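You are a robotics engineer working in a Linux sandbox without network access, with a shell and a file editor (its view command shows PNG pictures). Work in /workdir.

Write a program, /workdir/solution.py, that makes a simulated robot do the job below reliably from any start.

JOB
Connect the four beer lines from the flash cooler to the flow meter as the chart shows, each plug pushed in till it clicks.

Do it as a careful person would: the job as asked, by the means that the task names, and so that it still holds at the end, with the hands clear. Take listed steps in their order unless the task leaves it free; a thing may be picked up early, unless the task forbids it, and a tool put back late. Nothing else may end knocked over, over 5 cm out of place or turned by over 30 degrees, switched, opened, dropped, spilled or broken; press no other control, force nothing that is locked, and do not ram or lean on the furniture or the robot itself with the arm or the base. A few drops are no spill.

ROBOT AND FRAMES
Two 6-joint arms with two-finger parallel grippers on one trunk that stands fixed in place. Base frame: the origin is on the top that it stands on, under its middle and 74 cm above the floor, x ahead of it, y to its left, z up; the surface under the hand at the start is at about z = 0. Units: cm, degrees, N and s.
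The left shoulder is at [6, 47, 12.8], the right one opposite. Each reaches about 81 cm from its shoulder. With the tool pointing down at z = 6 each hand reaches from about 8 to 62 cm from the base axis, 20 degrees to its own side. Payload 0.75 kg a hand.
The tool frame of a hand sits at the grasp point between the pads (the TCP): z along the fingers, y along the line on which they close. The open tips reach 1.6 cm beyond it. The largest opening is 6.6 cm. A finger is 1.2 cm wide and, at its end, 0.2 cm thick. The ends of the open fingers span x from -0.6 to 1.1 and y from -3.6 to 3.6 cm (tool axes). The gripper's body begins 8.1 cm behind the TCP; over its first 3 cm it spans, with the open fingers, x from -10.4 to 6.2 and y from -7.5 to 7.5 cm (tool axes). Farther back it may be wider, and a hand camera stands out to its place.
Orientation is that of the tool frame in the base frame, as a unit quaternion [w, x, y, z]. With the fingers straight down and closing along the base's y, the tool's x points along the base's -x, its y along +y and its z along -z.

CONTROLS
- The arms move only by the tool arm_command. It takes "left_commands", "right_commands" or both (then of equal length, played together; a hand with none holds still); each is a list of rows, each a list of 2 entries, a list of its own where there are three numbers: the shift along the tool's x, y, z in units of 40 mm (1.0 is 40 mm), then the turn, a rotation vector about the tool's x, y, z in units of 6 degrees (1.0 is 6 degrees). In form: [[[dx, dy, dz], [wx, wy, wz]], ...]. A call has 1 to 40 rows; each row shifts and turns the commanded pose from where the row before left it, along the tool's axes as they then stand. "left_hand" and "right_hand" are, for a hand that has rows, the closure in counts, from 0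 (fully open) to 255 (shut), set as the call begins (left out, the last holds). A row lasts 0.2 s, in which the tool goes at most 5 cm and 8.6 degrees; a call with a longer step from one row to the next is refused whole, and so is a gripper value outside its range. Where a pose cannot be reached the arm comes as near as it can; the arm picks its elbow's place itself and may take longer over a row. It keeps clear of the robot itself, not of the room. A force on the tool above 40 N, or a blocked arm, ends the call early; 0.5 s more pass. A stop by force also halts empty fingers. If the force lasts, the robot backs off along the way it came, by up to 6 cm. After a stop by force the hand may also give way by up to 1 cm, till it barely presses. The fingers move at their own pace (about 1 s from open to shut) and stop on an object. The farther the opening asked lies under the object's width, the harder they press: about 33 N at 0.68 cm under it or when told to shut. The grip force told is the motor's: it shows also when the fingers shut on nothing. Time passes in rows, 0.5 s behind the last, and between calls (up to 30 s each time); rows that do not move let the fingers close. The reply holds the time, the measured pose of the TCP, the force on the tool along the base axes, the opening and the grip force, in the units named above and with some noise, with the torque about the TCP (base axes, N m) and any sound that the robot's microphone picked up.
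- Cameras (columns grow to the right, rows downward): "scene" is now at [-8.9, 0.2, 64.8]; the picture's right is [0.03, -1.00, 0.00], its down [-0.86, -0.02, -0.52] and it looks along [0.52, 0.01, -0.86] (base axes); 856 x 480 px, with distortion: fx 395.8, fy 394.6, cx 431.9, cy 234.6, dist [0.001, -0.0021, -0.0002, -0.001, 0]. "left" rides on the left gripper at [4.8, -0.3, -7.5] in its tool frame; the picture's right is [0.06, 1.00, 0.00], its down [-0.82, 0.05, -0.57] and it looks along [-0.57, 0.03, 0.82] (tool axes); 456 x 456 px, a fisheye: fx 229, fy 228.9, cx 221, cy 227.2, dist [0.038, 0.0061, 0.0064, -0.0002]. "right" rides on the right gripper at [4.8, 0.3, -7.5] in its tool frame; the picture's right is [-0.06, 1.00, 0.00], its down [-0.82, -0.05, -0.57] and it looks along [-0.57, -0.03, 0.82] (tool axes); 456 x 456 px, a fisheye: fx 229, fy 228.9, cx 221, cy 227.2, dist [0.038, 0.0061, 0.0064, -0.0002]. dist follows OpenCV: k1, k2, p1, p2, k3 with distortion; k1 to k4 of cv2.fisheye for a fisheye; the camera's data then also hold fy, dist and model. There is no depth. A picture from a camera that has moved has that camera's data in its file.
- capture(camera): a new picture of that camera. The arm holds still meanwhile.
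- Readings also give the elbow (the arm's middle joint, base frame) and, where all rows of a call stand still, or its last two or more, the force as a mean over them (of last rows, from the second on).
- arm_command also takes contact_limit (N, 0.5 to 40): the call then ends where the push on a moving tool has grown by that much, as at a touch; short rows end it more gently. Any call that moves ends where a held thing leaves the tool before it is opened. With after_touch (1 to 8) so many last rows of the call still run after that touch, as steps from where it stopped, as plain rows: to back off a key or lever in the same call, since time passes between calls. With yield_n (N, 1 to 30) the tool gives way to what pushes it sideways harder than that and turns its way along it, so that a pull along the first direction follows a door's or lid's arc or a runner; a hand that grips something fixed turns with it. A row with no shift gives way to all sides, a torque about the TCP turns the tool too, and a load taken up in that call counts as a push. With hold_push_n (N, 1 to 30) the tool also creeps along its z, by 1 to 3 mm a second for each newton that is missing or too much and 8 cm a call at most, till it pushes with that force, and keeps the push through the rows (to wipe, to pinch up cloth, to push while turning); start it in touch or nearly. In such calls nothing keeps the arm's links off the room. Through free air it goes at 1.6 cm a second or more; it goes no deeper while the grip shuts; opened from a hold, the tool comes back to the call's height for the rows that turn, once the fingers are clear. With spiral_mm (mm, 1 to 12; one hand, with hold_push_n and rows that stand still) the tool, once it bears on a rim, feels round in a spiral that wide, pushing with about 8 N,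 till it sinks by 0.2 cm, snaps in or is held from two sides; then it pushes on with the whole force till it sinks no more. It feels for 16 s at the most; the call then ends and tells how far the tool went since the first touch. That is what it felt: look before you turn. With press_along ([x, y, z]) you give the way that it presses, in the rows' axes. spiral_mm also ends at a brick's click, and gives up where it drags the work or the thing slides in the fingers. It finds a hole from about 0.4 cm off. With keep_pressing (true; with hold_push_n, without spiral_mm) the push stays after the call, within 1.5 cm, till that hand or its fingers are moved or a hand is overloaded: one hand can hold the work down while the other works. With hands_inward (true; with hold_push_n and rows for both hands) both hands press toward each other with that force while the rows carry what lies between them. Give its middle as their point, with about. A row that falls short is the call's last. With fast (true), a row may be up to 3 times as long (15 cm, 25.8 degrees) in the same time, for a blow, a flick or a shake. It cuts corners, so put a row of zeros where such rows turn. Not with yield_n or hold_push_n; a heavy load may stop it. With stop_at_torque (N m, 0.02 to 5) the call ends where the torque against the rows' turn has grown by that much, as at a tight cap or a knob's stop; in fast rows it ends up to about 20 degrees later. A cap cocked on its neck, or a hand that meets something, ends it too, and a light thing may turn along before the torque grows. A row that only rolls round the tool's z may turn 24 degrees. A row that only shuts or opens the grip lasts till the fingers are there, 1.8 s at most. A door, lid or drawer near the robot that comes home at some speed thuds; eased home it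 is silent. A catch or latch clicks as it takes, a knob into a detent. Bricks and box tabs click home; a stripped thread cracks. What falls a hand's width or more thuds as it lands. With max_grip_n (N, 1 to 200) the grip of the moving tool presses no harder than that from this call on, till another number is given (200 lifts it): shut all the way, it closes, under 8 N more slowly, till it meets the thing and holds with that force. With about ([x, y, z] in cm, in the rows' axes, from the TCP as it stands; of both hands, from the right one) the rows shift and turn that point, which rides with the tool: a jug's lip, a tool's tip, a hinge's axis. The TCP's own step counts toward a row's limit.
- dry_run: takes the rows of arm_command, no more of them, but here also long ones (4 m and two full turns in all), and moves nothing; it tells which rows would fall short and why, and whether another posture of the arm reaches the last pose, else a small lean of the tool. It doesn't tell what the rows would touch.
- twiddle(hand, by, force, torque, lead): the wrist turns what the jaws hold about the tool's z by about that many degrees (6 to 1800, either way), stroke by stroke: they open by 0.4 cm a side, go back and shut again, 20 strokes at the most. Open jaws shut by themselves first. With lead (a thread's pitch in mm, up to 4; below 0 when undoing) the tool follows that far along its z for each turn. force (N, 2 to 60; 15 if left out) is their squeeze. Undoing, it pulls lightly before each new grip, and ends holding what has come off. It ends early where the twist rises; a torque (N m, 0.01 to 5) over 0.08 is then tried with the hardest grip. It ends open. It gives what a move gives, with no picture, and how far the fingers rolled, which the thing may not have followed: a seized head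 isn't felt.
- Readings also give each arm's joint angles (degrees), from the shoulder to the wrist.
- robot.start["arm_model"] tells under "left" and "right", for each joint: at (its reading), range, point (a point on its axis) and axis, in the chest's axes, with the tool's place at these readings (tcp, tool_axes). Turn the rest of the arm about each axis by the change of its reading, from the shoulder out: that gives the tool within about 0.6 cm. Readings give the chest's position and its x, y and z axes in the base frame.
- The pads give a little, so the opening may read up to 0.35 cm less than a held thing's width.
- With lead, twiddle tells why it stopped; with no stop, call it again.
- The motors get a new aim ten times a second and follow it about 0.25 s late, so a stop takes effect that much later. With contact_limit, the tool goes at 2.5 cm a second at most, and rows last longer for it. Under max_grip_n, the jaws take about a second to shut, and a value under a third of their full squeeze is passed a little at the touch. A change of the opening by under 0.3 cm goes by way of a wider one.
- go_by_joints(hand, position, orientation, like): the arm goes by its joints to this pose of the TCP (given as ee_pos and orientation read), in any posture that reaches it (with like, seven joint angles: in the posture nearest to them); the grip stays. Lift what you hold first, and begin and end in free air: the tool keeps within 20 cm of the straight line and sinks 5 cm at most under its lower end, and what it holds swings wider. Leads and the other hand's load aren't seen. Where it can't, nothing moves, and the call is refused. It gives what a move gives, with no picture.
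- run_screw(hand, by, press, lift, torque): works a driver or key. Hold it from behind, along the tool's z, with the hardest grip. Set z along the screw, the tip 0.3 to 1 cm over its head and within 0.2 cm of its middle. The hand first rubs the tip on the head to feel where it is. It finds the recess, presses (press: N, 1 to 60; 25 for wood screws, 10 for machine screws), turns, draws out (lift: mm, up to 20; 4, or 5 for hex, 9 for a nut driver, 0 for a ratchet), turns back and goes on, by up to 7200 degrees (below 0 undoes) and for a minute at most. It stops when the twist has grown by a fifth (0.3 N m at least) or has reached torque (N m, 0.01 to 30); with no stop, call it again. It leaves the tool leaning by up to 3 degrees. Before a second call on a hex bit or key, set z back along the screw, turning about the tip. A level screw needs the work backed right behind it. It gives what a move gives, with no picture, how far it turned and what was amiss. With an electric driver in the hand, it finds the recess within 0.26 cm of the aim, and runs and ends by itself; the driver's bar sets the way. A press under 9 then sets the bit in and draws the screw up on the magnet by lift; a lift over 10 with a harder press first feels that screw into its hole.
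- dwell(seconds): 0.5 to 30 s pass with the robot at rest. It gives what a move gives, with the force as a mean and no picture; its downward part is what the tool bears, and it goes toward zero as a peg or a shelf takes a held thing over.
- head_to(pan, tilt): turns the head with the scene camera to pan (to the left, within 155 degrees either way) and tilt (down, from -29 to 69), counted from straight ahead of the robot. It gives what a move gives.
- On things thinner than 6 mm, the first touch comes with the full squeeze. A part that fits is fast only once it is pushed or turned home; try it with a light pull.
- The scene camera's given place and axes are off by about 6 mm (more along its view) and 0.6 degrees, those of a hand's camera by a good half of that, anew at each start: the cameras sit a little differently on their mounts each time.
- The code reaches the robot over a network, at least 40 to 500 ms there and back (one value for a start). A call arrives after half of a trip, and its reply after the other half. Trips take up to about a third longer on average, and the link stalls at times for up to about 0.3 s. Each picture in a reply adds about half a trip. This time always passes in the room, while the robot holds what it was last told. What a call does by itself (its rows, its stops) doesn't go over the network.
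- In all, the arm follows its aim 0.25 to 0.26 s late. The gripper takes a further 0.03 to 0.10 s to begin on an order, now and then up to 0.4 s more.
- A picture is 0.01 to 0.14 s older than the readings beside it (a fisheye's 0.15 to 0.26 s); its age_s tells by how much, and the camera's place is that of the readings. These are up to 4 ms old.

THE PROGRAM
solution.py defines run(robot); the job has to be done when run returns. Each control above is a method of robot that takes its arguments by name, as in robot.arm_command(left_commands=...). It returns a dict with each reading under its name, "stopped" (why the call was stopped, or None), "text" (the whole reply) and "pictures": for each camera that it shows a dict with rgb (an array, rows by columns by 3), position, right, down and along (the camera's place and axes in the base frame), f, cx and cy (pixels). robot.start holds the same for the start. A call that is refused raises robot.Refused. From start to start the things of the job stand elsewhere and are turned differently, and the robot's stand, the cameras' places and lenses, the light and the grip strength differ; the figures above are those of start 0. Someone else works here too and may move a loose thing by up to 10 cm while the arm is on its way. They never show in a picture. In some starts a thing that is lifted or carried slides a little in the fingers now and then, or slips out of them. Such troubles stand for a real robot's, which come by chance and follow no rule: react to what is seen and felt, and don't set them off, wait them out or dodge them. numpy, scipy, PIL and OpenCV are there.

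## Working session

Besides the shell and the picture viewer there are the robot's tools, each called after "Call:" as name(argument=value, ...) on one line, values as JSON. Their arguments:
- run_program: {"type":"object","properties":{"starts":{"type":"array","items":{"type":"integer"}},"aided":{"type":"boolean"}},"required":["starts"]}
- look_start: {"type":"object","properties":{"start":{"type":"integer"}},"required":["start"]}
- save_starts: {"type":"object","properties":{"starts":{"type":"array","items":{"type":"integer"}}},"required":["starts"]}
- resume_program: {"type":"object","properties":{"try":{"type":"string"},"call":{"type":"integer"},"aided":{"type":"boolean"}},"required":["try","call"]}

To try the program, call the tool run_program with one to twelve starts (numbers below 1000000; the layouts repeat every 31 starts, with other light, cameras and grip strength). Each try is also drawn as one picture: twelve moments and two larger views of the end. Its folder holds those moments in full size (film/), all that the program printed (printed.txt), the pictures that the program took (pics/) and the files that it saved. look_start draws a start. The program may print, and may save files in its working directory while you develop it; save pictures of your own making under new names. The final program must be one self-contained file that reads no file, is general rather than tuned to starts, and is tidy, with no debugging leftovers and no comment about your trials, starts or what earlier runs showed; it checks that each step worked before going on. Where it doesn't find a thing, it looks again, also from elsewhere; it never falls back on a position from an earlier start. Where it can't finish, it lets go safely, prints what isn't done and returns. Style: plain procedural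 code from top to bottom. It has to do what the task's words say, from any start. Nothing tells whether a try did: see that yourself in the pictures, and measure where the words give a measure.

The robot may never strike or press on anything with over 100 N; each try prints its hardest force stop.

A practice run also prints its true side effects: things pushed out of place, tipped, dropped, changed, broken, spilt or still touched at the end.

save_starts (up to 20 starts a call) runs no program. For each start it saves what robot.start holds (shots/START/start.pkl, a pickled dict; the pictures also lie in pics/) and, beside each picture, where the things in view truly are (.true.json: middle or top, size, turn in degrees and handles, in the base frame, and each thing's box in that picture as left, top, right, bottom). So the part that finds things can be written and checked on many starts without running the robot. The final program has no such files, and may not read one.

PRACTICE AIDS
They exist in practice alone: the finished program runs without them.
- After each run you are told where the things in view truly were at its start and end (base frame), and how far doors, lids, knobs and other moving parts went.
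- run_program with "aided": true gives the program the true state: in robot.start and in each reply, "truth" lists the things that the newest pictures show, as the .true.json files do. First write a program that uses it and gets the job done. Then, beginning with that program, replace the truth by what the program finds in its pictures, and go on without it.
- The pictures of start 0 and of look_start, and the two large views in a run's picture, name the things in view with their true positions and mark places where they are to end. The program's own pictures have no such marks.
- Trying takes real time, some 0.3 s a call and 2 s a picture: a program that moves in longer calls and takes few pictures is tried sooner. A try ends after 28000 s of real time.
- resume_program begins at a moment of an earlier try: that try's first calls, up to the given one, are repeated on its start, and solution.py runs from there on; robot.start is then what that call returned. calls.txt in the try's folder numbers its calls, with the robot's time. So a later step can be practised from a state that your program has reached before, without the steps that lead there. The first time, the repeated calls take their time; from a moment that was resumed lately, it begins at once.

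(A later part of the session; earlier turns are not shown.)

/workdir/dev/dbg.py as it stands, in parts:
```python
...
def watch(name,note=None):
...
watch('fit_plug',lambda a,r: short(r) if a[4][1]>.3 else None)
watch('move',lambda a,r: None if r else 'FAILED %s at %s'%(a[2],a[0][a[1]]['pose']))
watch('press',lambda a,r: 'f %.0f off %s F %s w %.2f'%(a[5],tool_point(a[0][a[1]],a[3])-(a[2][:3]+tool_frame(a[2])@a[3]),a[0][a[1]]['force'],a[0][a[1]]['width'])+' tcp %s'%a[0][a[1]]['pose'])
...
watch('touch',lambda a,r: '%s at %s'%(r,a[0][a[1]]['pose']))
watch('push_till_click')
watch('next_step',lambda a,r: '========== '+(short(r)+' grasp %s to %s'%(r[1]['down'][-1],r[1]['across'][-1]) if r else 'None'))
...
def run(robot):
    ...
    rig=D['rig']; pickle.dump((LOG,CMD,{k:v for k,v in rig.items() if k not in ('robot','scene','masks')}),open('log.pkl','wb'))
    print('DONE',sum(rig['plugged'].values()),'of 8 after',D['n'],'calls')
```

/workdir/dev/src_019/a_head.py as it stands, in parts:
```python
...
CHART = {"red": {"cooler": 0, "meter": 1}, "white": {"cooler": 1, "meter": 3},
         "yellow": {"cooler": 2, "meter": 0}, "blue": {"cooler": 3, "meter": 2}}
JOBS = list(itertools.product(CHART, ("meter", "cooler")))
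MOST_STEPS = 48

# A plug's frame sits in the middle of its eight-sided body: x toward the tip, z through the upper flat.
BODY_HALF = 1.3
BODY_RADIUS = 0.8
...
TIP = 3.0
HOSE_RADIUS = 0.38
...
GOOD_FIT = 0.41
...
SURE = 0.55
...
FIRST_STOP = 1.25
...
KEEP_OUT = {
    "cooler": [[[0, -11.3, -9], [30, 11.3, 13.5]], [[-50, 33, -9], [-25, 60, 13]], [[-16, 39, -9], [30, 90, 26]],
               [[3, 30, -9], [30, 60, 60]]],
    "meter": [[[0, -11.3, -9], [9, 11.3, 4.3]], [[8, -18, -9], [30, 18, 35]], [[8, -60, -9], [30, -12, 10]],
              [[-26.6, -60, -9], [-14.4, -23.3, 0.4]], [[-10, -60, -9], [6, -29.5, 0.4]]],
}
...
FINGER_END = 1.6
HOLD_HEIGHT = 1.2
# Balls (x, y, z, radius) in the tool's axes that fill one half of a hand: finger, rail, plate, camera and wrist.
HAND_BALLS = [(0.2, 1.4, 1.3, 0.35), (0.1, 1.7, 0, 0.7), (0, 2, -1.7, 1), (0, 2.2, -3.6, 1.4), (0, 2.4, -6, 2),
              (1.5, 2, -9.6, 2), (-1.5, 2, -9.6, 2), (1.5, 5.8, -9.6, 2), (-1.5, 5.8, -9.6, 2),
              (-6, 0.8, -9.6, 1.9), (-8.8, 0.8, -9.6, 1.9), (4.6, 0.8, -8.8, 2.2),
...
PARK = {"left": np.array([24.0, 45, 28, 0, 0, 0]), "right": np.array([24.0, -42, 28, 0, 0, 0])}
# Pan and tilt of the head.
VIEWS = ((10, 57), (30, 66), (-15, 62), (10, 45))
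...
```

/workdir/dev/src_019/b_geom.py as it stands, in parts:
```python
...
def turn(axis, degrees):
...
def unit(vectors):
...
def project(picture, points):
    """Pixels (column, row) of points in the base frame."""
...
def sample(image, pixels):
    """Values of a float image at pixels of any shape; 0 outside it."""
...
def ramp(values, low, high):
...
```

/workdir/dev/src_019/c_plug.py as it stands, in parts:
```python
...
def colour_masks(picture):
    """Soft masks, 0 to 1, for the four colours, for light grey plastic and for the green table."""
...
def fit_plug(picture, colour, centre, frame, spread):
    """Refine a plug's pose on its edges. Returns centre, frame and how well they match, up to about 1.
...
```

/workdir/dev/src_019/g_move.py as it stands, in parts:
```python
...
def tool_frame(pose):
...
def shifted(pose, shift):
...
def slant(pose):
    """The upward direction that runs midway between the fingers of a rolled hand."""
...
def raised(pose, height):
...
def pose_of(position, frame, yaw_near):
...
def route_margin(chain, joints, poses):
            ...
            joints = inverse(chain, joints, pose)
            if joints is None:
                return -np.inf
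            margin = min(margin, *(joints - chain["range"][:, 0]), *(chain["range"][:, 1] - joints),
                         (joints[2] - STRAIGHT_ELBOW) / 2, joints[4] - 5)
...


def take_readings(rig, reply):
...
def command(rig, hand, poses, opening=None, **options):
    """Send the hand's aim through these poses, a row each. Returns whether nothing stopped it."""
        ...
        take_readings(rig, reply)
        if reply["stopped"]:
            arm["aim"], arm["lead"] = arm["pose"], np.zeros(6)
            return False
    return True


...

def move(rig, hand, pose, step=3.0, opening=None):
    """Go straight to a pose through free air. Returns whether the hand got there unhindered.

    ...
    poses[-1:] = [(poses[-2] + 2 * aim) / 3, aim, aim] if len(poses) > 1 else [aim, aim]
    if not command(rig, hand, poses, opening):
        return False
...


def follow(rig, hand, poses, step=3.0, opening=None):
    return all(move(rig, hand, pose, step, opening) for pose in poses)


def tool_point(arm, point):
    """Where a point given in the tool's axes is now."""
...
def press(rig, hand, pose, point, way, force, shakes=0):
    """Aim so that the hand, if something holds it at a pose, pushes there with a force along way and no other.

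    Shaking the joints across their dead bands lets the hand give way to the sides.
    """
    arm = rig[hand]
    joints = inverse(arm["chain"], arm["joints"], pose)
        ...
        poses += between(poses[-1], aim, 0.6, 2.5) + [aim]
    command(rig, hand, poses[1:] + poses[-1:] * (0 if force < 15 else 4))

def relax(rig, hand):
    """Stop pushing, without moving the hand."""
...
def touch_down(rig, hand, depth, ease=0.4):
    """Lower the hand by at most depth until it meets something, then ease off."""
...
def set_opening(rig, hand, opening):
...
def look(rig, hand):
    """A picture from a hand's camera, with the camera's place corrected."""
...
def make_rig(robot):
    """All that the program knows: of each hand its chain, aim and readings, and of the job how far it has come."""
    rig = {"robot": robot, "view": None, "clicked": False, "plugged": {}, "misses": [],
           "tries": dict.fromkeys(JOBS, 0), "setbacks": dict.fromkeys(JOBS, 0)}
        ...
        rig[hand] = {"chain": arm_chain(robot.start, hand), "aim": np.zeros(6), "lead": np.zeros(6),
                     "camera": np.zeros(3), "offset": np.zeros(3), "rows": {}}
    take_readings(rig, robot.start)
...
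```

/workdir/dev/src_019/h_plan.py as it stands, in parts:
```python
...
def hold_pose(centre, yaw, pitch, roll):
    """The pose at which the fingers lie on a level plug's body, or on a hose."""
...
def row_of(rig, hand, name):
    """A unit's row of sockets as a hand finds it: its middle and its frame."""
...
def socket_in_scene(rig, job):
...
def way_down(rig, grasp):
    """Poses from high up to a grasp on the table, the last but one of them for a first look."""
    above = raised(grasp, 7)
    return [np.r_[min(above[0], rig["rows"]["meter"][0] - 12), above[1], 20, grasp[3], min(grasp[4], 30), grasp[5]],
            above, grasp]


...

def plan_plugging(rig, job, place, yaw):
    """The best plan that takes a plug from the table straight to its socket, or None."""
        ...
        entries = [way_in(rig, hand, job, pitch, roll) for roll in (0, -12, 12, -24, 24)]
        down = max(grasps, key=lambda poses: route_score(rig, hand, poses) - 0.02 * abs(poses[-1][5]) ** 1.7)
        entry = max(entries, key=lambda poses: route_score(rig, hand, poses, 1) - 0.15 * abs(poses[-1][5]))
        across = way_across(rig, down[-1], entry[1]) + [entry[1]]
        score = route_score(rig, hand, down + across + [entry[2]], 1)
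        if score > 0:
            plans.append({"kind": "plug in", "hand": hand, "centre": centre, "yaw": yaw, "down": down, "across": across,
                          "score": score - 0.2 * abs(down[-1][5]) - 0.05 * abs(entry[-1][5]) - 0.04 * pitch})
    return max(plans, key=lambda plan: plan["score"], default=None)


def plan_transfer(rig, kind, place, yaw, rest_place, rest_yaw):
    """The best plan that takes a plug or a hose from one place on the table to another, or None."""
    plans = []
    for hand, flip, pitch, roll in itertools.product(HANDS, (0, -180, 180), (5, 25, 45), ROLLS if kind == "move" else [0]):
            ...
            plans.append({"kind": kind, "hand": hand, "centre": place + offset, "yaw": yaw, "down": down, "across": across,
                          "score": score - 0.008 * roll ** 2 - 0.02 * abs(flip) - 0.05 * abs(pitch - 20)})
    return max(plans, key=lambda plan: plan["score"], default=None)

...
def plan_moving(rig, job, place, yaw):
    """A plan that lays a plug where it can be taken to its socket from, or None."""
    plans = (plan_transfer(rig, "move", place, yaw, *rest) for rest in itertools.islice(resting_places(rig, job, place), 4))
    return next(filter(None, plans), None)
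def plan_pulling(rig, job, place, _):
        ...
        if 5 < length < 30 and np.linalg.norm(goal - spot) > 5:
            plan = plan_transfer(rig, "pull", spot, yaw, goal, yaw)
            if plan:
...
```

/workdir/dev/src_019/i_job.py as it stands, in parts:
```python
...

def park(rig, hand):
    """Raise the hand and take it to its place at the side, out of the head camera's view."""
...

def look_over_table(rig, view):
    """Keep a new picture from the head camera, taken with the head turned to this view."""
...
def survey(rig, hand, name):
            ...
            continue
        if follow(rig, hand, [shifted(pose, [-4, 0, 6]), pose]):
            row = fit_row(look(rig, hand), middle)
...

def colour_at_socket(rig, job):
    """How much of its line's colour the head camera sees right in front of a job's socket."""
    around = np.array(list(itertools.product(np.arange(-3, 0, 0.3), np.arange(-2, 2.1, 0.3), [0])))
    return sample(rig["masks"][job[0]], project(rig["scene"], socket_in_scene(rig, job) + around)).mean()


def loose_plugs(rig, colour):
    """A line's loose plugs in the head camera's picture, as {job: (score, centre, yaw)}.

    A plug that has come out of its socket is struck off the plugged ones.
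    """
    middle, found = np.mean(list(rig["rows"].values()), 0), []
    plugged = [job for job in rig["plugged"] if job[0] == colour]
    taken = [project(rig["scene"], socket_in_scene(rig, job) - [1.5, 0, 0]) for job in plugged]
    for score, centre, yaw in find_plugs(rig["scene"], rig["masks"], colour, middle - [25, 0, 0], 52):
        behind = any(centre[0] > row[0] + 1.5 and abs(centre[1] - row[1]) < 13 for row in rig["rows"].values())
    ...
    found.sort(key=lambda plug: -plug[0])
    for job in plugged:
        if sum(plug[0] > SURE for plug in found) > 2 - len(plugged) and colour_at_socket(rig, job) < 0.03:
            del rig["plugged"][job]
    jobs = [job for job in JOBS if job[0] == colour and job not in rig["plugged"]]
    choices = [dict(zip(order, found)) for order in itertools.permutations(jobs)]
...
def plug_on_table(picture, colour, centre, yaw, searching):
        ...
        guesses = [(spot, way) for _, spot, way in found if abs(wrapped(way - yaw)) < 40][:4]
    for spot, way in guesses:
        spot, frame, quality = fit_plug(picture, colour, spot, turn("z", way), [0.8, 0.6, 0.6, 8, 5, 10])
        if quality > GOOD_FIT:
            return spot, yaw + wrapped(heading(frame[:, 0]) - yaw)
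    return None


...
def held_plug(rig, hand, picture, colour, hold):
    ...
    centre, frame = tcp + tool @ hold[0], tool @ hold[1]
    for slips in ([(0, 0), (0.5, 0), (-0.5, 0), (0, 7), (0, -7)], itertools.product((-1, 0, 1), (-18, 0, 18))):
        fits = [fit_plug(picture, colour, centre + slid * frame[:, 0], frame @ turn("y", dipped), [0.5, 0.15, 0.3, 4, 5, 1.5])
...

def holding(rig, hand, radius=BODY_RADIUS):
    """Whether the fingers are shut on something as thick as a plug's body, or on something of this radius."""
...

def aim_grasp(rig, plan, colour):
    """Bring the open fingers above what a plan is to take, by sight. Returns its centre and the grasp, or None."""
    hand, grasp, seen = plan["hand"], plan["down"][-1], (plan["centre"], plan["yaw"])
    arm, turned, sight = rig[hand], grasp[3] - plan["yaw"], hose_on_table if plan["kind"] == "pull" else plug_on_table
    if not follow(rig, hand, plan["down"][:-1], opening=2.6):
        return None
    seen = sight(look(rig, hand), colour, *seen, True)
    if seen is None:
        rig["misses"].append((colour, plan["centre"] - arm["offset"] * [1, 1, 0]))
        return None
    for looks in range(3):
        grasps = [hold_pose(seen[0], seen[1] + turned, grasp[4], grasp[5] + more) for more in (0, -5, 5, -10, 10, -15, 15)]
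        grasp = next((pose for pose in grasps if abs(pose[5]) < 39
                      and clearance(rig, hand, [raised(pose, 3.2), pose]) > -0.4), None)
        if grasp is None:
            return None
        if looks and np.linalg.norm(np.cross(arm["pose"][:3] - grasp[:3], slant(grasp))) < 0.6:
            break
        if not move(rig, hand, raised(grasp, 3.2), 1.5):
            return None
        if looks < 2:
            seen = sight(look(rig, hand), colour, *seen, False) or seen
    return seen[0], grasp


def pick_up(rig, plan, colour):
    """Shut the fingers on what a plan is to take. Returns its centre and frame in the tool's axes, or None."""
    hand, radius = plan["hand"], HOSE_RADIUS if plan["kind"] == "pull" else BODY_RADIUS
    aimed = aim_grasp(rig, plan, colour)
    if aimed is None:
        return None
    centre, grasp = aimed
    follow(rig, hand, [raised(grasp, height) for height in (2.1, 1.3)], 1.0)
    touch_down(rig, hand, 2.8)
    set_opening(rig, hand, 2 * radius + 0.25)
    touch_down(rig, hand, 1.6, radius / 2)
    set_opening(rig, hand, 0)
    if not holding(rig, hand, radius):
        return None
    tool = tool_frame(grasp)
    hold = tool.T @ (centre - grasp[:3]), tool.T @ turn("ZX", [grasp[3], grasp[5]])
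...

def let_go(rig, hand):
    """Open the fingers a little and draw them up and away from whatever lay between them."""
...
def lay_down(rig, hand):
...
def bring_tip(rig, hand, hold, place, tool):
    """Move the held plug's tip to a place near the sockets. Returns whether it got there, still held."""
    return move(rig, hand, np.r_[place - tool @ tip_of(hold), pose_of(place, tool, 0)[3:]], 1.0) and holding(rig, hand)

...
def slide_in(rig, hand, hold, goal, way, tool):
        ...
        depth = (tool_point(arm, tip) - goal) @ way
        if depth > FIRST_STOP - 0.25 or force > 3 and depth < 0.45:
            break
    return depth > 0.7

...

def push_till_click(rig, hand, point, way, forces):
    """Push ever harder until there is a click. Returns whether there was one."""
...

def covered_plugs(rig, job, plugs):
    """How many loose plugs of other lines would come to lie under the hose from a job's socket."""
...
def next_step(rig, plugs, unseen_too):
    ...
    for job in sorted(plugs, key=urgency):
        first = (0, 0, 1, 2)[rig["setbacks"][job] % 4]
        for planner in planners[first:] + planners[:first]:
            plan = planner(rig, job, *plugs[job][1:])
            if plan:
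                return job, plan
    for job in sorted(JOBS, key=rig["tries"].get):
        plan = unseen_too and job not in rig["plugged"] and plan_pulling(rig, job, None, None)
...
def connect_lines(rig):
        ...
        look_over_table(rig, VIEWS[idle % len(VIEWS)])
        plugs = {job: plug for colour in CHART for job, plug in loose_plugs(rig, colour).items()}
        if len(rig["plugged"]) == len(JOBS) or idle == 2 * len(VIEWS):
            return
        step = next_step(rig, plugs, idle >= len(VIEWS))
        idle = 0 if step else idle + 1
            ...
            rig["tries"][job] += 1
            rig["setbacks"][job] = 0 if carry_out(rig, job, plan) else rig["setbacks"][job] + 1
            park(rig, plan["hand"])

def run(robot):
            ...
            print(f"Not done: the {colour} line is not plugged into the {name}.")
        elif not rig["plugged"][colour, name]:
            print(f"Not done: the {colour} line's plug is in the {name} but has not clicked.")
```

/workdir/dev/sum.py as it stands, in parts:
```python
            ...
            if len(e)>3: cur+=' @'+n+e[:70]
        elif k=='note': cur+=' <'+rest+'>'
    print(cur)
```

```bash
cd /workdir; python3 - <<'E'
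import re
def sub(f,a,b,n=1):
    s=open('src/'+f).read(); assert s.count(a)>=1,(f,a); 
    if n==1: assert s.count(a)==1,(f,a,s.count(a))
    open('src/'+f,'w').write(s.replace(a,b))
# ---- constants
sub('a_head.py','''# Pan and tilt of the head.''','''# A careful move ends at a push of this many newtons, which is too little to draw a plug from its socket.
GENTLE = 12
# An arm gives way too much to push a plug home farther than this to the side of its shoulder.
PUSH_REACH = 46.0
# Pan and tilt of the head.''')
# ---- moves
sub('g_move.py','''        if reply["stopped"]:
            arm["aim"], arm["lead"] = arm["pose"], np.zeros(6)
            return False''','''        if reply["stopped"]:
            arm["aim"], arm["lead"], arm["hindered"] = arm["pose"], np.zeros(6), True
            return False''')
sub('g_move.py','def move(rig, hand, pose, step=3.0, opening=None):','def move(rig, hand, pose, step=3.0, opening=None, **options):')
sub('g_move.py','    if not command(rig, hand, poses, opening):','    if not command(rig, hand, poses, opening, **options):')
sub('g_move.py','''def follow(rig, hand, poses, step=3.0, opening=None):
    return all(move(rig, hand, pose, step, opening) for pose in poses)
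''','''def follow(rig, hand, poses, step=2.0, opening=None):
    """Go through these poses slowly, and stop at whatever holds the hand back. Returns whether it got through."""
    return all(move(rig, hand, pose, step, opening, contact_limit=GENTLE) for pose in poses)


def bring(rig, hand, point, place, tool):
    """Move a point given in the tool's axes to a place, with the tool in this frame. Returns whether it got there."""
    return move(rig, hand, pose_of(place - tool @ point, tool, 0), 1.0)
''')
sub('g_move.py','''    Shaking the joints across their dead bands lets the hand give way to the sides.
''','''    Shaking the joints across their dead bands lets the hand give way to the sides.
    Returns whether the arm could push so hard.
''')
sub('g_move.py','''    if joints is None:
        return
    _, frame''','''    if joints is None:
        return False
    _, frame''')
sub('g_move.py','    command(rig, hand, poses[1:] + poses[-1:] * (0 if force < 15 else 4))','    return command(rig, hand, poses[1:] + poses[-1:] * (0 if force < 15 else 4))')
sub('g_move.py','''"plugged": {}, "misses": [],''','''"plugged": set(), "misses": [], "failures": [],''')
sub('g_move.py','''"camera": np.zeros(3), "offset": np.zeros(3), "rows": {}}''','''"hindered": False, "camera": np.zeros(3), "offset": np.zeros(3), "rows": {}}''')
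# ---- planning
sub('h_plan.py','''    """Poses from high up to a grasp on the table, the last but one of them for a first look."""
    above = raised(grasp, 7)
    return [np.r_[min(above[0], rig["rows"]["meter"][0] - 12), above[1], 20, grasp[3], min(grasp[4], 30), grasp[5]],
            above, grasp]
''','''    """Poses from high up to a grasp on the table. The second, for a first look, keeps well off the units."""
    above, face = raised(grasp, 7), rig["rows"]["meter"][0]
    above[0] -= 2.5 * ramp(grasp[0], face - 16, face - 10)
    return [np.r_[min(above[0], face - 12), above[1], 20, grasp[3], min(grasp[4], 30), grasp[5]],
            above, raised(grasp, HOVER), grasp]
''')
sub('a_head.py','''HOLD_HEIGHT = 1.2
''','''HOLD_HEIGHT = 1.2
# The open fingers take their last look from this far above a grasp.
HOVER = 3.2
''')
sub('h_plan.py','''def plan_plugging(rig''','''def failed_before(rig, job, hand, grasp):
    """A penalty for a grasp that is like those with which a job has failed."""
    return sum(3 + 3 * np.sum(np.abs(pose[4:] - grasp[4:]) < 4)
               for *work, pose in rig["failures"] if work == [job, hand])


def plan_plugging(rig''')
sub('h_plan.py','''        down = max(grasps, key=lambda poses: route_score(rig, hand, poses) - 0.02 * abs(poses[-1][5]) ** 1.7)
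''','''        down = max(grasps, key=lambda poses: route_score(rig, hand, poses) - 0.02 * abs(poses[-1][5]) ** 1.7)
''')
sub('h_plan.py','''        if score > 0:
            plans.append({"kind": "plug in", "hand": hand, "centre": centre, "yaw": yaw, "down": down, "across": across,
                          "score": score - 0.2 * abs(down[-1][5]) - 0.05 * abs(entry[-1][5]) - 0.04 * pitch})
    return max(plans, key=lambda plan: plan["score"], default=None)


def plan_transfer(rig, kind, place''','''        if score > 0:
            aside = abs(entry[-1][1] - rig[hand]["chain"]["point"][0, 1])
            score -= 0.2 * abs(down[-1][5]) + 0.05 * abs(entry[-1][5]) + 0.04 * pitch + 0.7 * max(aside - PUSH_REACH, 0)
            plans.append({"kind": "plug in", "hand": hand, "centre": centre, "yaw": yaw, "down": down, "across": across,
                          "score": score})
    return best_plan(rig, job, plans)


def plan_transfer(rig, job, kind, place''')
sub('h_plan.py','''0.05 * abs(pitch - 20)})
    return max(plans, key=lambda plan: plan["score"], default=None)''','''0.05 * abs(pitch - 20)})
    return best_plan(rig, job, plans)''')
sub('h_plan.py','''def failed_before(rig, job, hand, grasp):
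    """A penalty for a grasp that is like those with which a job has failed."""
    return sum(3 + 3 * np.sum(np.abs(pose[4:] - grasp[4:]) < 4)
               for *work, pose in rig["failures"] if work == [job, hand])
''','''def best_plan(rig, job, plans):
    """The plan with the best score, or None. It counts against a plan if its hand and lean have failed at this job."""
    def worth(plan):
        alike = [1 + np.sum(np.abs(grasp - plan["down"][-1])[4:] < 4)
                 for failed, hand, grasp in rig["failures"] if (failed, hand) == (job, plan["hand"])]
        return plan["score"] - 3 * sum(alike)

    return max(plans, key=worth, default=None)
''')
sub('h_plan.py','plan_transfer(rig, "move", place','plan_transfer(rig, job, "move", place')
sub('h_plan.py','plan_transfer(rig, "pull", spot','plan_transfer(rig, job, "pull", spot')
# ---- job
s=open('src/i_job.py').read()
a=s.index('def park('); b=s.index('def look_over_table')
s=s[:a]+'''def unhook(rig, hand):
    """Free a finger from a line's loop: go where the loop is slack, and rise straight out of it."""
    middle, own_side = np.mean([row_of(rig, hand, name)[0] for name in KEEP_OUT], 0), np.sign(PARK[hand][1])
    for aside in (0, 4, 8, 12):
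        low = np.array([middle[0] - 8, middle[1] + own_side * aside, 11, 0, 15, 0])
        poses = [low, shifted(low, [-4, 0, 19])]
        if route_score(rig, hand, poses) > 0:
            follow(rig, hand, poses, opening=3.0)
            return


def swing_to_parking(rig, hand):
    """Take a hand that has no straight way to its parking place there by its joints."""
    arm, robot = rig[hand], rig["robot"]
    x, y, z, w = Rotation.from_matrix(tool_frame(PARK[hand])).as_quat().tolist()
    try:
        reply = robot.go_by_joints(hand=hand, position=PARK[hand][:3].tolist(), orientation=[w, x, y, z],
                                   like=np.insert(arm["parked"], 2, 0).tolist())
    except robot.Refused:
        return
    arm["aim"] = PARK[hand]
    take_readings(rig, reply)
    if reply["stopped"]:
        arm["aim"] = arm["pose"]


def park(rig, hand):
    """Raise the hand and take it to its place at the side, out of the head camera's view. Returns whether it got there."""
    arm, back = rig[hand], rig["rows"]["meter"][0] - 15
    for limit in (GENTLE, GENTLE, 1.5 * GENTLE, 2 * GENTLE):
        pose, arm["hindered"] = arm["pose"], False
        way_up = [shifted(pose, [-3 * (pose[0] > back), 0, 5]),
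                  np.r_[min(pose[0], back), pose[1], 22, pose[3], min(pose[4], 30), pose[5]]] if pose[2] < 18 else []
        for pose in way_up + [PARK[hand]]:
            if not arm["hindered"]:
                move(rig, hand, pose, contact_limit=limit)
        if np.linalg.norm(arm["pose"][:3] - PARK[hand][:3]) < 5:
            return True
        (unhook if arm["hindered"] else swing_to_parking)(rig, hand)
    return False


'''+s[b:]
open('src/i_job.py','w').write(s)
sub('i_job.py','            del rig["plugged"][job]','            rig["plugged"].remove(job)')
sub('i_job.py','''    for spot, way in guesses:
        spot, frame, quality = fit_plug(picture, colour, spot, turn("z", way), [0.8, 0.6, 0.6, 8, 5, 10])
''','''    for spot, way in guesses:
        view = unit(spot - picture["position"])
        fits = [fit_plug(picture, colour, spot - nearer * view, turn("ZX", [way, rolled]), [0.8, 0.6, 0.6, 8, 5, 10])
                for nearer, rolled in ((0, 0), (1, 0), (0.5, 22.5))]
        spot, frame, quality = max(fits, key=lambda fit: fit[2])
''')
s=open('src/i_job.py').read()
a=s.index('    for slips in ([(0, 0)'); b=s.index('def holding')
s=s[:a]+'''    fits = []
    for slips, least in (([(0, 0), (0.5, 0), (-0.5, 0), (0, 7), (0, -7)], GOOD_FIT + 0.04),
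                         (itertools.product((-2, -1, 0, 1), (-18, 0, 18)), GOOD_FIT)):
        fits += [fit_plug(picture, colour, centre + slid * frame[:, 0], frame @ turn("y", dipped), [0.5, 0.15, 0.3, 4, 5, 1.5])
                 for slid, dipped in slips]
        best = max(fits, key=lambda fit: fit[2])
        if best[2] > least:
            return tool.T @ (best[0] - tcp), tool.T @ best[1]
    return None


'''+s[b:]
a=s.index('def aim_grasp'); b=s.index('def let_go')
s=s[:a]+'''def aim_grasp(rig, plan, colour):
    """Bring the open fingers above what a plan is to take, by sight. Returns its centre and the grasp, or None."""
    hand, grasp, seen = plan["hand"], plan["down"][-1], (plan["centre"], plan["yaw"])
    arm, turned, sight = rig[hand], grasp[3] - plan["yaw"], hose_on_table if plan["kind"] == "pull" else plug_on_table
    if not (move(rig, hand, plan["down"][0], opening=2.6) and follow(rig, hand, plan["down"][1:2])):
        return None
    seen = sight(look(rig, hand), colour, *seen, True)
    if seen is None:
        rig["misses"].append((colour, plan["centre"] - arm["offset"] * [1, 1, 0]))
        return None
    for looks in range(3):
        misread = np.clip(seen[0] - plan["centre"], -1.5, 1.5)
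        grasps = [hold_pose(seen[0], seen[1] + turned, grasp[4], grasp[5] + more) for more in (0, -5, 5, -10, 10, -15, 15)]
        grasp = next((pose for pose in grasps if abs(pose[5]) < 39
                      and clearance(rig, hand, [shifted(raised(pose, up), -misread) for up in (HOVER, 0)]) > -0.2), None)
        if grasp is None:
            return None
        if looks and np.linalg.norm(np.cross(arm["pose"][:3] - grasp[:3], slant(grasp))) < 0.6:
            break
        if not follow(rig, hand, [raised(grasp, HOVER)], 1.5):
            return None
        if looks < 2:
            seen = sight(look(rig, hand), colour, *seen, False) or seen
    return seen[0], grasp


def pick_up(rig, plan, colour):
    """Shut the fingers on what a plan is to take. Returns its centre and frame in the tool's axes, or None.

    A plug that is to be pushed into its socket has to lie well between the fingers.
    """
    hand, radius = plan["hand"], HOSE_RADIUS if plan["kind"] == "pull" else BODY_RADIUS
    aimed = aim_grasp(rig, plan, colour)
    if aimed is None:
        return None
    centre, grasp = aimed
    follow(rig, hand, [raised(grasp, height) for height in (2.1, 1.3)], 1.0)
    touch_down(rig, hand, 2.8)
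    set_opening(rig, hand, 2 * radius + 0.25)
    touch_down(rig, hand, 1.6, radius / 2)
    set_opening(rig, hand, 0)
    if not holding(rig, hand, radius):
        return None
    tool = tool_frame(grasp)
    hold = tool.T @ (centre - grasp[:3]), tool.T @ turn("ZX", [grasp[3], grasp[5]])
    if plan["kind"] != "plug in":
        return hold
    seen = held_plug(rig, hand, look(rig, hand), colour, hold)
    if seen is None:
        return None
    ahead, aside, above = (seen[0] - hold[0]) @ hold[1]
    return seen if abs(ahead) < 1.0 and abs(aside) < 0.5 and -1.75 < seen[0] @ hold[1][:, 2] and above < 0.8 else None


'''+s[b:]
open('src/i_job.py','w').write(s)
sub('i_job.py','''    return move(rig, hand, np.r_[place - tool @ tip_of(hold), pose_of(place, tool, 0)[3:]], 1.0) and holding(rig, hand)''','''    return bring(rig, hand, tip_of(hold), place, tool) and holding(rig, hand)''')
sub('i_job.py','''        if depth > FIRST_STOP - 0.25 or force > 3 and depth < 0.45:
            break
    return depth > 0.7''','''        if depth > FIRST_STOP - 0.25 or force > 3 and depth < 0.45 or not holding(rig, hand):
            break
    return depth > 0.7 and holding(rig, hand)''')
s=open('src/i_job.py').read()
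a=s.index('def push_till_click'); b=s.index('def covered_plugs')
s=s[:a]+'''def push_till_click(rig, hand, pose, point, way, forces):
    """Push ever harder on a plug that the hand meets at a pose, until there is a click. Returns whether there was one."""
    arm, home = rig[hand], shifted(pose, 0.45 * way)
    for force in forces:
        missed = (arm["pose"][:3] - home[:3]) @ way > 1.5
        if rig["clicked"] or missed or np.linalg.norm(arm["force"]) > 33 or not press(rig, hand, home, point, way, force):
            break
    relax(rig, hand)
    return rig["clicked"]


def push_home(rig, hand, job, hold):
    """Push a plug whose stem is in its socket till it clicks; if need be, from behind its body. Returns whether it did."""
    arm, way, corner = rig[hand], row_of(rig, hand, job[1])[1][:, 0], np.array([-0.6, 0, FINGER_END])
    tool, rear = tool_frame(arm["pose"]), tool_point(arm, tip_of(hold)) - (TIP + BODY_HALF) * way
    if push_till_click(rig, hand, arm["pose"], hold[0], way, (16, 21, 25)):
        return True
    for _ in range(2):
        set_opening(rig, hand, 2.3)
        for back in (2.2, 1.6, 1.1):
            bring(rig, hand, corner, rear - back * way, tool)
        set_opening(rig, hand, 1.05)
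        bring(rig, hand, corner, rear - 0.6 * way, tool)
        if push_till_click(rig, hand, pose_of(rear - tool @ corner, tool, 0), corner, way, (4, 12, 20, 25, 29, 32)):
            return True
    set_opening(rig, hand, 0)
    return False


# ---------------------------------------------------------------- the job

def carry_out(rig, job, plan):
    """Take a plug or its hose, and plug it in or lay it elsewhere as the plan says. Returns whether that went well.

    A plug that does not click is drawn out again and laid on the table.
    """
    hand, radius = plan["hand"], HOSE_RADIUS if plan["kind"] == "pull" else BODY_RADIUS
    hold = pick_up(rig, plan, job[0])
    if hold is None:
        let_go(rig, hand)
        return False
    poses = [raised(rig[hand]["pose"], 7)] + plan["across"][1:]
    carried = all(follow(rig, hand, [pose]) and holding(rig, hand, radius) for pose in poses)
    if carried and plan["kind"] == "plug in":
        rig["clicked"] = False
        hold = enter_socket(rig, hand, job, hold)
        if hold is not None and push_home(rig, hand, job, hold):
            rig["plugged"].add(job)
            let_go(rig, hand)
            return True
    if rig[hand]["width"] > 0.3:
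        lay_down(rig, hand)
    return carried and plan["kind"] != "plug in"


'''+s[b:]
open('src/i_job.py','w').write(s)
sub('i_job.py','''            rig["setbacks"][job] = 0 if carry_out(rig, job, plan) else rig["setbacks"][job] + 1
            park(rig, plan["hand"])''','''            if carry_out(rig, job, plan):
                rig["setbacks"][job] = 0
            else:
                rig["setbacks"][job] += 1
                rig["failures"].append((job, plan["hand"], plan["down"][-1]))
            if not park(rig, plan["hand"]):
                print(f"The {plan['hand']} hand is held back and cannot go on.")
                return''')
sub('i_job.py','''
        elif not rig["plugged"][colour, name]:
            print(f"Not done: the {colour} line's plug is in the {name} but has not clicked.")''','')
sub('i_job.py','''        if follow(rig, hand, [shifted(pose, [-4, 0, 6]), pose]):''','''        if move(rig, hand, shifted(pose, [-4, 0, 6])) and follow(rig, hand, [pose], 3.0):''')
s=open('dev/dbg.py').read()
s=s.replace("sum(rig['plugged'].values())","len(rig['plugged'])").replace("watch('push_till_click')","watch('push_till_click'); watch('unhook',lambda a,r: 'to %s'%a[0][a[1]]['pose']); watch('swing_to_parking'); watch('park',lambda a,r: None if r else 'FAILED')")
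s=s.replace("None if r else 'FAILED %s at %s'%(a[2],a[0][a[1]]['pose'])","None if r else 'FAILED %s at %s F %s'%(a[2],a[0][a[1]]['pose'],a[0][a[1]]['force'])")
open('dev/dbg.py','w').write(s)
s=open('dev/sum.py').read()
s=s.replace("        elif k=='note'","        elif k in('unhook','swing_to_parking','park'): cur+=' '+k.upper()+'@'+n\n        elif k=='note'")
s=s.replace("e[:70]","re.sub(r'stopped in row \\d+ \\(\\w+ hand\\): ','',e)[2:34]")
open('dev/sum.py','w').write(s)
E
dev/build.sh dev/dbg.py; cat dev/t19.py; python3 - <<'E'
exec(open('/workdir/dev/util.py').read())
for d in sorted(glob.glob('/workdir/runs/019*/log.pkl')):
    LOG,CMD,rig,P=runlog(d.split('/')[-2]); ks=[k for k,p in P.items() if p['cam']=='scene']
    for k in (ks[0],ks[-1]):
        rig['scene']=P[k]; rig['masks']=colour_masks(P[k]); print(d[-10:-8],np.array([colour_at_socket(rig,j) for j in JOBS]),end='  ')
    print(rig['left']['chain']['point'][0])
E
```

```text
exec(open('dev/util.py').read())
# plan on logged head pictures: run:n[:plugged jobs as e.g. ym,yc]
for a in sys.argv[1:]:
    run,n,*pl=a.split(':'); LOG,CMD,old,P=R(run); ks=[k for k,p in P.items() if p['cam']=='scene']
    k=next((k for k in ks if k>=int(n)),ks[-1]); p=P[k]
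    rig=dict(old); rig.update(scene=p,masks=colour_masks(p),misses=[],tries=dict.fromkeys(JOBS,0),setbacks=dict.fromkeys(JOBS,0))
    rig['plugged']={j:True for j in JOBS if pl and j[0][0]+j[1][0] in pl[0].split(',')}
    t=time.time(); plugs={job: plug for colour in CHART for job, plug in loose_plugs(rig, colour).items()}
    print('##',a,rig['rows']['meter'],'%.1fs'%(time.time()-t))
    for j,v in plugs.items():
        out=''
        for f in (plan_plugging,plan_moving,plan_pulling):
            t=time.time(); q=f(rig,j,*v[1:])
            out+=' | -' if not q else ' | %s %s %s>%s %.0f'%(q['kind'],q['hand'][0],q['down'][-1][[0,1,3,4,5]].round(),q['across'][-1][:2].round(),q['score'])
            out+=' %.0fs'%(time.time()-t)
        print(j[0][0]+j[1][0],'%.2f'%v[0],v[1][:2].round(),v[2],'cov',covered_plugs(rig,j,plugs),out.replace('. ',' ').replace('  ',' '))
    s=next_step(rig,plugs,False); print('next',s and (s[0],s[1]['kind']))
33 [0.   0.   0.05 0.03 0.   0.   0.   0.  ]  33 [0.46 0.46 0.06 0.48 0.53 0.55 0.44 0.41]  [ 6.02 47.01  7.99]
35 [0.   0.   0.07 0.03 0.   0.   0.   0.  ]  35 [0.45 0.45 0.4  0.46 0.51 0.52 0.48 0.43]  [ 5.99 47.    7.99]
36 [0.   0.   0.05 0.04 0.   0.   0.   0.  ]  36 [0.49 0.44 0.43 0.53 0.53 0.51 0.47 0.4 ]  [ 6.01 47.    7.99]
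41 [0.   0.   0.06 0.26 0.   0.   0.   0.  ]  41 [0.49 0.43 0.44 0.49 0.52 0.45 0.53 0.47]  [ 5.97 47.    8.01]
48 [0.   0.   0.1  0.17 0.   0.   0.   0.  ]  48 [0.43 0.44 0.41 0.43 0.45 0.49 0.48 0.45]  [ 5.98 46.99  8.01]
51 [0.   0.   0.06 0.03 0.   0.   0.   0.  ]  51 [0.42 0.42 0.41 0.48 0.48 0.48 0.47 0.46]  [ 6.   47.01  8.01]
58 [0.   0.   0.07 0.02 0.   0.   0.   0.  ]  58 [0.46 0.42 0.37 0.45 0.48 0.5  0.45 0.37]  [ 6.   46.99  8.  ]
59 [0.   0.   0.03 0.02 0.   0.   0.   0.  ]  59 [0.49 0.46 0.43 0.49 0.58 0.56 0.44 0.41]  [ 6.   47.02  7.99]
```

```bash
cd /workdir; python3 - <<'E'
def sub(f,a,b):
    s=open('src/'+f).read(); assert s.count(a)==1,(f,a,s.count(a))
    open('src/'+f,'w').write(s.replace(a,b))
sub('i_job.py','''def colour_at_socket(rig, job):
    """How much of its line's colour the head camera sees right in front of a job's socket."""
    around = np.array(list(itertools.product(np.arange(-3, 0, 0.3), np.arange(-2, 2.1, 0.3), [0])))
    return sample(rig["masks"][job[0]], project(rig["scene"], socket_in_scene(rig, job) + around)).mean()
''','''def still_plugged(rig, job):
    """Whether the head camera sees its line's colour right in front of a job's socket."""
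    around = np.array(list(itertools.product(np.arange(-3, 0, 0.3), np.arange(-2, 2.1, 0.3), [0])))
    return sample(rig["masks"][job[0]], project(rig["scene"], socket_in_scene(rig, job) + around)).mean() > 0.14
''')
sub('i_job.py','''    """A line's loose plugs in the head camera's picture, as {job: (score, centre, yaw)}.

    A plug that has come out of its socket is struck off the plugged ones.
    """
    middle, found = np.mean(list(rig["rows"].values()), 0), []
    plugged = [job for job in rig["plugged"] if job[0] == colour]
    taken = [project(rig["scene"], socket_in_scene(rig, job) - [1.5, 0, 0]) for job in plugged]
''','''    """A line's loose plugs in the head camera's picture, as {job: (score, centre, yaw)}."""
    middle, found = np.mean(list(rig["rows"].values()), 0), []
    taken = [project(rig["scene"], socket_in_scene(rig, job) - [1.5, 0, 0]) for job in rig["plugged"] if job[0] == colour]
''')
sub('i_job.py','''    for job in plugged:
        if sum(plug[0] > SURE for plug in found) > 2 - len(plugged) and colour_at_socket(rig, job) < 0.03:
            rig["plugged"].remove(job)
''','')
sub('i_job.py','''        plugs = {job: plug for colour in CHART for job, plug in loose_plugs(rig, colour).items()}
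        if len(rig["plugged"]) == len(JOBS) or idle == 2 * len(VIEWS):
            return
''','''        if not idle:
            rig["plugged"] = {job for job in rig["plugged"] if still_plugged(rig, job)}
        if len(rig["plugged"]) == len(JOBS) or idle == 2 * len(VIEWS):
            return
        plugs = {job: plug for colour in CHART for job, plug in loose_plugs(rig, colour).items()}
''')
s=open('dev/t19.py').read().replace("misses=[],","misses=[],failures=[],").replace("{j:True for j in JOBS","{j for j in JOBS"); open('dev/t19.py','w').write(s)
s=open('dev/dbg.py').read().replace("watch('push_till_click');","watch('push_till_click'); watch('still_plugged',lambda a,r: None if r else 'OUT %s %s'%a[1]);"); open('dev/dbg.py','w').write(s)
s=open('dev/sum.py').read().replace("'park')","'park','still_plugged')"); open('dev/sum.py','w').write(s)
E
dev/build.sh dev/dbg.py; python3 dev/t19.py 019_start41:25 019_start59:25 019_start33:70:ym 021_start28:25
```

```text
## 019_start41:25 [52.25 -8.    5.  ] 2.3s
rm 1.00 [ 16. -31.] -100.0 cov 0  | plug in r [ 15 -29 -100  22 -10.]>[41 -3.] 9 2s | move r [ 15 -29 -100  25 -10.]>[ 23 -24.] 13 6s | pull r [ 15 -24 90  5  0.]>[32 1.] 10 1s
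rc 0.84 [24. 27.] 80.0 cov 1  | plug in l [24 28 80 45 0.]>[40 32.] 12 0s | move l [24 28 80 25 0.]>[29 29.] 14 4s | pull l [ 23 22 -90 25  0.]>[18 22.] 14 1s
wc 0.95 [47. 38.] 100.0 cov 0  | - 0s | move l [ 46 40 -80 25 10.]>[39 39.] 9 2s | - 1s
wm 0.94 [ 51. -20.] -90.0 cov 0  | - 1s | move r [ 50 -19 90 25  0.]>[ 38 -18.] -3 4s | - 0s
ym 0.98 [ 50. -26.] -80.0 cov 0  | - 1s | move r [ 48 -24 -80  5 20.]>[ 38 -19.] 10 4s | pull r [ 48 -18 110 45  0.]>[25 8.] -4 0s
yc 0.94 [47. 31.] 90.0 cov 0  | - 0s | move l [ 46 33 90  5 -30.]>[38 36.] 6 2s | - 0s
bm 0.97 [ 32. -14.] -90.0 cov 0  | plug in r [ 31 -11 -90 22 10.]>[41 -9.] 10 2s | move r [ 31 -12 -90  5  0.]>[ 35 -12.] 13 7s | pull l [ 32 -2 -90 25  0.]>[20 -2.] 14 1s
bc 0.97 [35. 45.] 90.0 cov 0  | plug in l [35 45 90 45 0.]>[42 15.] 12 0s | move l [35 46 90 25 0.]>[38 36.] 14 3s | pull l [ 35 41 -90 25  0.]>[28 10.] 14 1s
next (('white', 'meter'), 'move')
## 019_start59:25 [46.   -2.25  5.  ] 1.8s
rc 0.97 [18. 40.] 80.0 cov 1  | plug in l [19 38 80 45 20.]>[37 35.] 1 0s | move l [19 39 80 25 20.]>[28 38.] 3 2s | - 0s
rm 0.93 [ 13. -17.] -90.0 cov 0  | plug in r [ 14 -19 -90 22 -10.]>[37 -2.] 10 1s | move r [ 14 -19 -90 25 -10.]>[ 18 -19.] 13 5s | pull r [ 14 -14 90 25  0.]>[26 1.] 9 0s
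wm 0.98 [ 40. -22.] -90.0 cov 1  | plug in r [ 40 -24 -90 22 10.]>[ 36 -13.] 11 1s | move r [ 40 -25 -90  5  0.]>[ 34 -22.] 13 4s | pull r [ 41 -18 90 25  0.]>[22 -8.] 10 1s
wc 0.98 [36. 33.] 120.0 cov 0  | - 0s | move l [ 36 32 -60 25  0.]>[31 33.] 10 3s | pull l [ 39 28 -70 45  0.]>[25 30.] 7 1s
yc 0.86 [40. 50.] 90.0 cov 0  | plug in l [ 40 49 90 45 -20.]>[36 24.] 1 0s | move l [41 49 90 5 0.]>[34 45.] 13 2s | pull l [ 41 45 -90 25  0.]>[23 20.] 14 1s
ym 0.75 [45. -7.] -80.0 cov 0  | - 1s | - 11s | - 0s
bc 0.85 [21. 40.] 90.0 cov 0  | plug in l [22 38 90 45 0.]>[36 19.] 12 0s | move l [23 38 90 25 10.]>[28 39.] 13 2s | pull l [ 23 31 -80  5  0.]>[26 12.] 13 0s
bm 0.78 [ 25. -18.] -90.0 cov 1  | plug in r [ 26 -19 -90 22  0.]>[36 -7.] 13 2s | move r [ 26 -19 -90 25  0.]>[ 21 -19.] 14 5s | pull r [ 25 -14 -80 25  0.]>[ 19 -14.] 14 1s
next (('yellow', 'cooler'), 'plug in')
## 019_start33:70:ym [46.   -1.75  5.  ] 1.9s
rc 0.98 [27. 34.] 60.0 cov 0  | plug in l [25 34 60 45 0.]>[34 36.] 12 0s | move l [ 26  35 -120  45  0.]>[24 40.] 9 5s | - 0s
rm 0.96 [ 13. -21.] -100.0 cov 0  | plug in r [ 13 -20 -100  22 -20.]>[36 2.] 5 1s | move r [ 13 -20 -100  25 -20.]>[ 18 -19.] 11 6s | pull r [ 14 -13 90 25  0.]>[27 8.] 6 0s
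wc 1.00 [35. 43.] 100.0 cov 0  | plug in l [ 34 42 100 45 -10.]>[34 31.] 9 0s | move l [ 34 43 100  5  0.]>[32 52.] 13 4s | pull l [ 35 34 -70 25  0.]>[23 24.] 12 1s
wm 0.99 [ 43. -14.] -80.0 cov 0  | plug in l [ 42 -13 -80 33 20.]>[ 36 -10.] -10 1s | move l [ 41 -13 -80 45 30.]>[ 32 -12.] -1 4s | pull l [ 40  2 -80  5  0.]>[17 1.] 2 1s
yc 0.90 [30. 50.] 90.0 cov 0  | plug in l [29 49 90 45 0.]>[35 25.] 12 0s | move l [ 29 51 -90 25  0.]>[24 41.] 4 3s | pull l [ 29 41 -90 25  0.]>[22 16.] 14 1s
bc 0.97 [17. 46.] 100.0 cov 0  | - 0s | move l [ 18 46 100 25 38.]>[26 40.] -12 2s | pull l [ 18 37 100 45  0.]>[26 10.] 2 0s
bm 0.78 [ 27. -11.] -80.0 cov 0  | plug in r [ 27 -9 -80 22  0.]>[36 -4.] 13 2s | move l [ 26 -10 -80 25  0.]>[ 20 -10.] 14 9s | pull r [ 25  0 -70  5  0.]>[18 0.] 12 1s
next (('white', 'meter'), 'plug in')
## 021_start28:25 [46.   -2.75  5.  ] 3.0s
rc 0.99 [17. 40.] 80.0 cov 1  | plug in l [19 39 80 45 20.]>[37 35.] -2 0s | move l [19 39 80 25 20.]>[28 41.] 1 2s | - 0s
rm 0.97 [ 13. -18.] -90.0 cov 0  | plug in r [ 14 -19 -90 22 -10.]>[36 -2.] 10 1s | move r [ 14 -19 -90 25 -10.]>[ 18 -19.] 13 6s | pull r [ 14 -14 90 25  0.]>[26 2.] 9 0s
wc 1.00 [36. 32.] 110.0 cov 0  | plug in l [ 37 31 110 45 -10.]>[36 30.] -3 0s | move l [ 37 32 110  5 -10.]>[31 33.] 12 3s | pull l [ 39 27 -60 25  0.]>[26 29.] 6 1s
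wm 1.00 [ 40. -23.] -90.0 cov 1  | plug in r [ 40 -25 -90 22 10.]>[ 36 -13.] 11 2s | move r [ 40 -25 -90  5  0.]>[ 33 -22.] 13 7s | pull r [ 41 -19 90 25  0.]>[ 22 -10.] 10 1s
yc 1.00 [40. 50.] 90.0 cov 0  | plug in l [ 40 49 90 45 -20.]>[36 24.] 2 0s | move l [41 49 90 5 0.]>[34 45.] 13 3s | pull l [ 41 41 -90 25  0.]>[22 15.] 14 0s
ym 0.89 [45. -7.] -80.0 cov 0  | - 1s | - 14s | pull l [41 19 70 45 0.]>[19 34.] 3 0s
bc 0.96 [21. 39.] 90.0 cov 0  | plug in l [22 38 90 45 0.]>[36 19.] 12 0s | move l [22 38 90 25 10.]>[28 39.] 13 4s | pull l [ 23 30 -80  5  0.]>[26 11.] 13 1s
bm 0.77 [ 25. -18.] -80.0 cov 1  | plug in r [ 26 -19 -80 22  0.]>[36 -7.] 13 2s | move r [ 26 -19 -80 25  0.]>[ 21 -19.] 14 7s | pull r [ 25 -12 -80  5  0.]>[ 18 -12.] 13 1s
next (('yellow', 'meter'), 'pull')
```

```bash
cd /workdir; python3 - <<'E'
def sub(f,a,b):
    s=open('src/'+f).read(); assert s.count(a)==1,(f,a,s.count(a))
    open('src/'+f,'w').write(s.replace(a,b))
sub('i_job.py','''        first = (0, 0, 1, 2)[rig["setbacks"][job] % 4]
        for planner in planners[first:] + planners[:first]:
            plan = planner(rig, job, *plugs[job][1:])
            if plan:
                return job, plan
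''','''        first, poor = (0, 0, 1, 2)[rig["setbacks"][job] % 4], None
        for planner in planners[first:] + planners[:first]:
            plan = planner(rig, job, *plugs[job][1:])
            if plan and plan["score"] > POOR_PLAN:
                return job, plan
            poor = poor or plan
        if poor:
            return job, poor
''')
sub('a_head.py','''MOST_STEPS = 48
''','''MOST_STEPS = 48
# A plan scores up to 14 for room and reach, less for awkward leans. One below this score is a last resort.
POOR_PLAN = -4
''')
E
dev/build.sh dev/dbg.py
```

```text
(no output)
```

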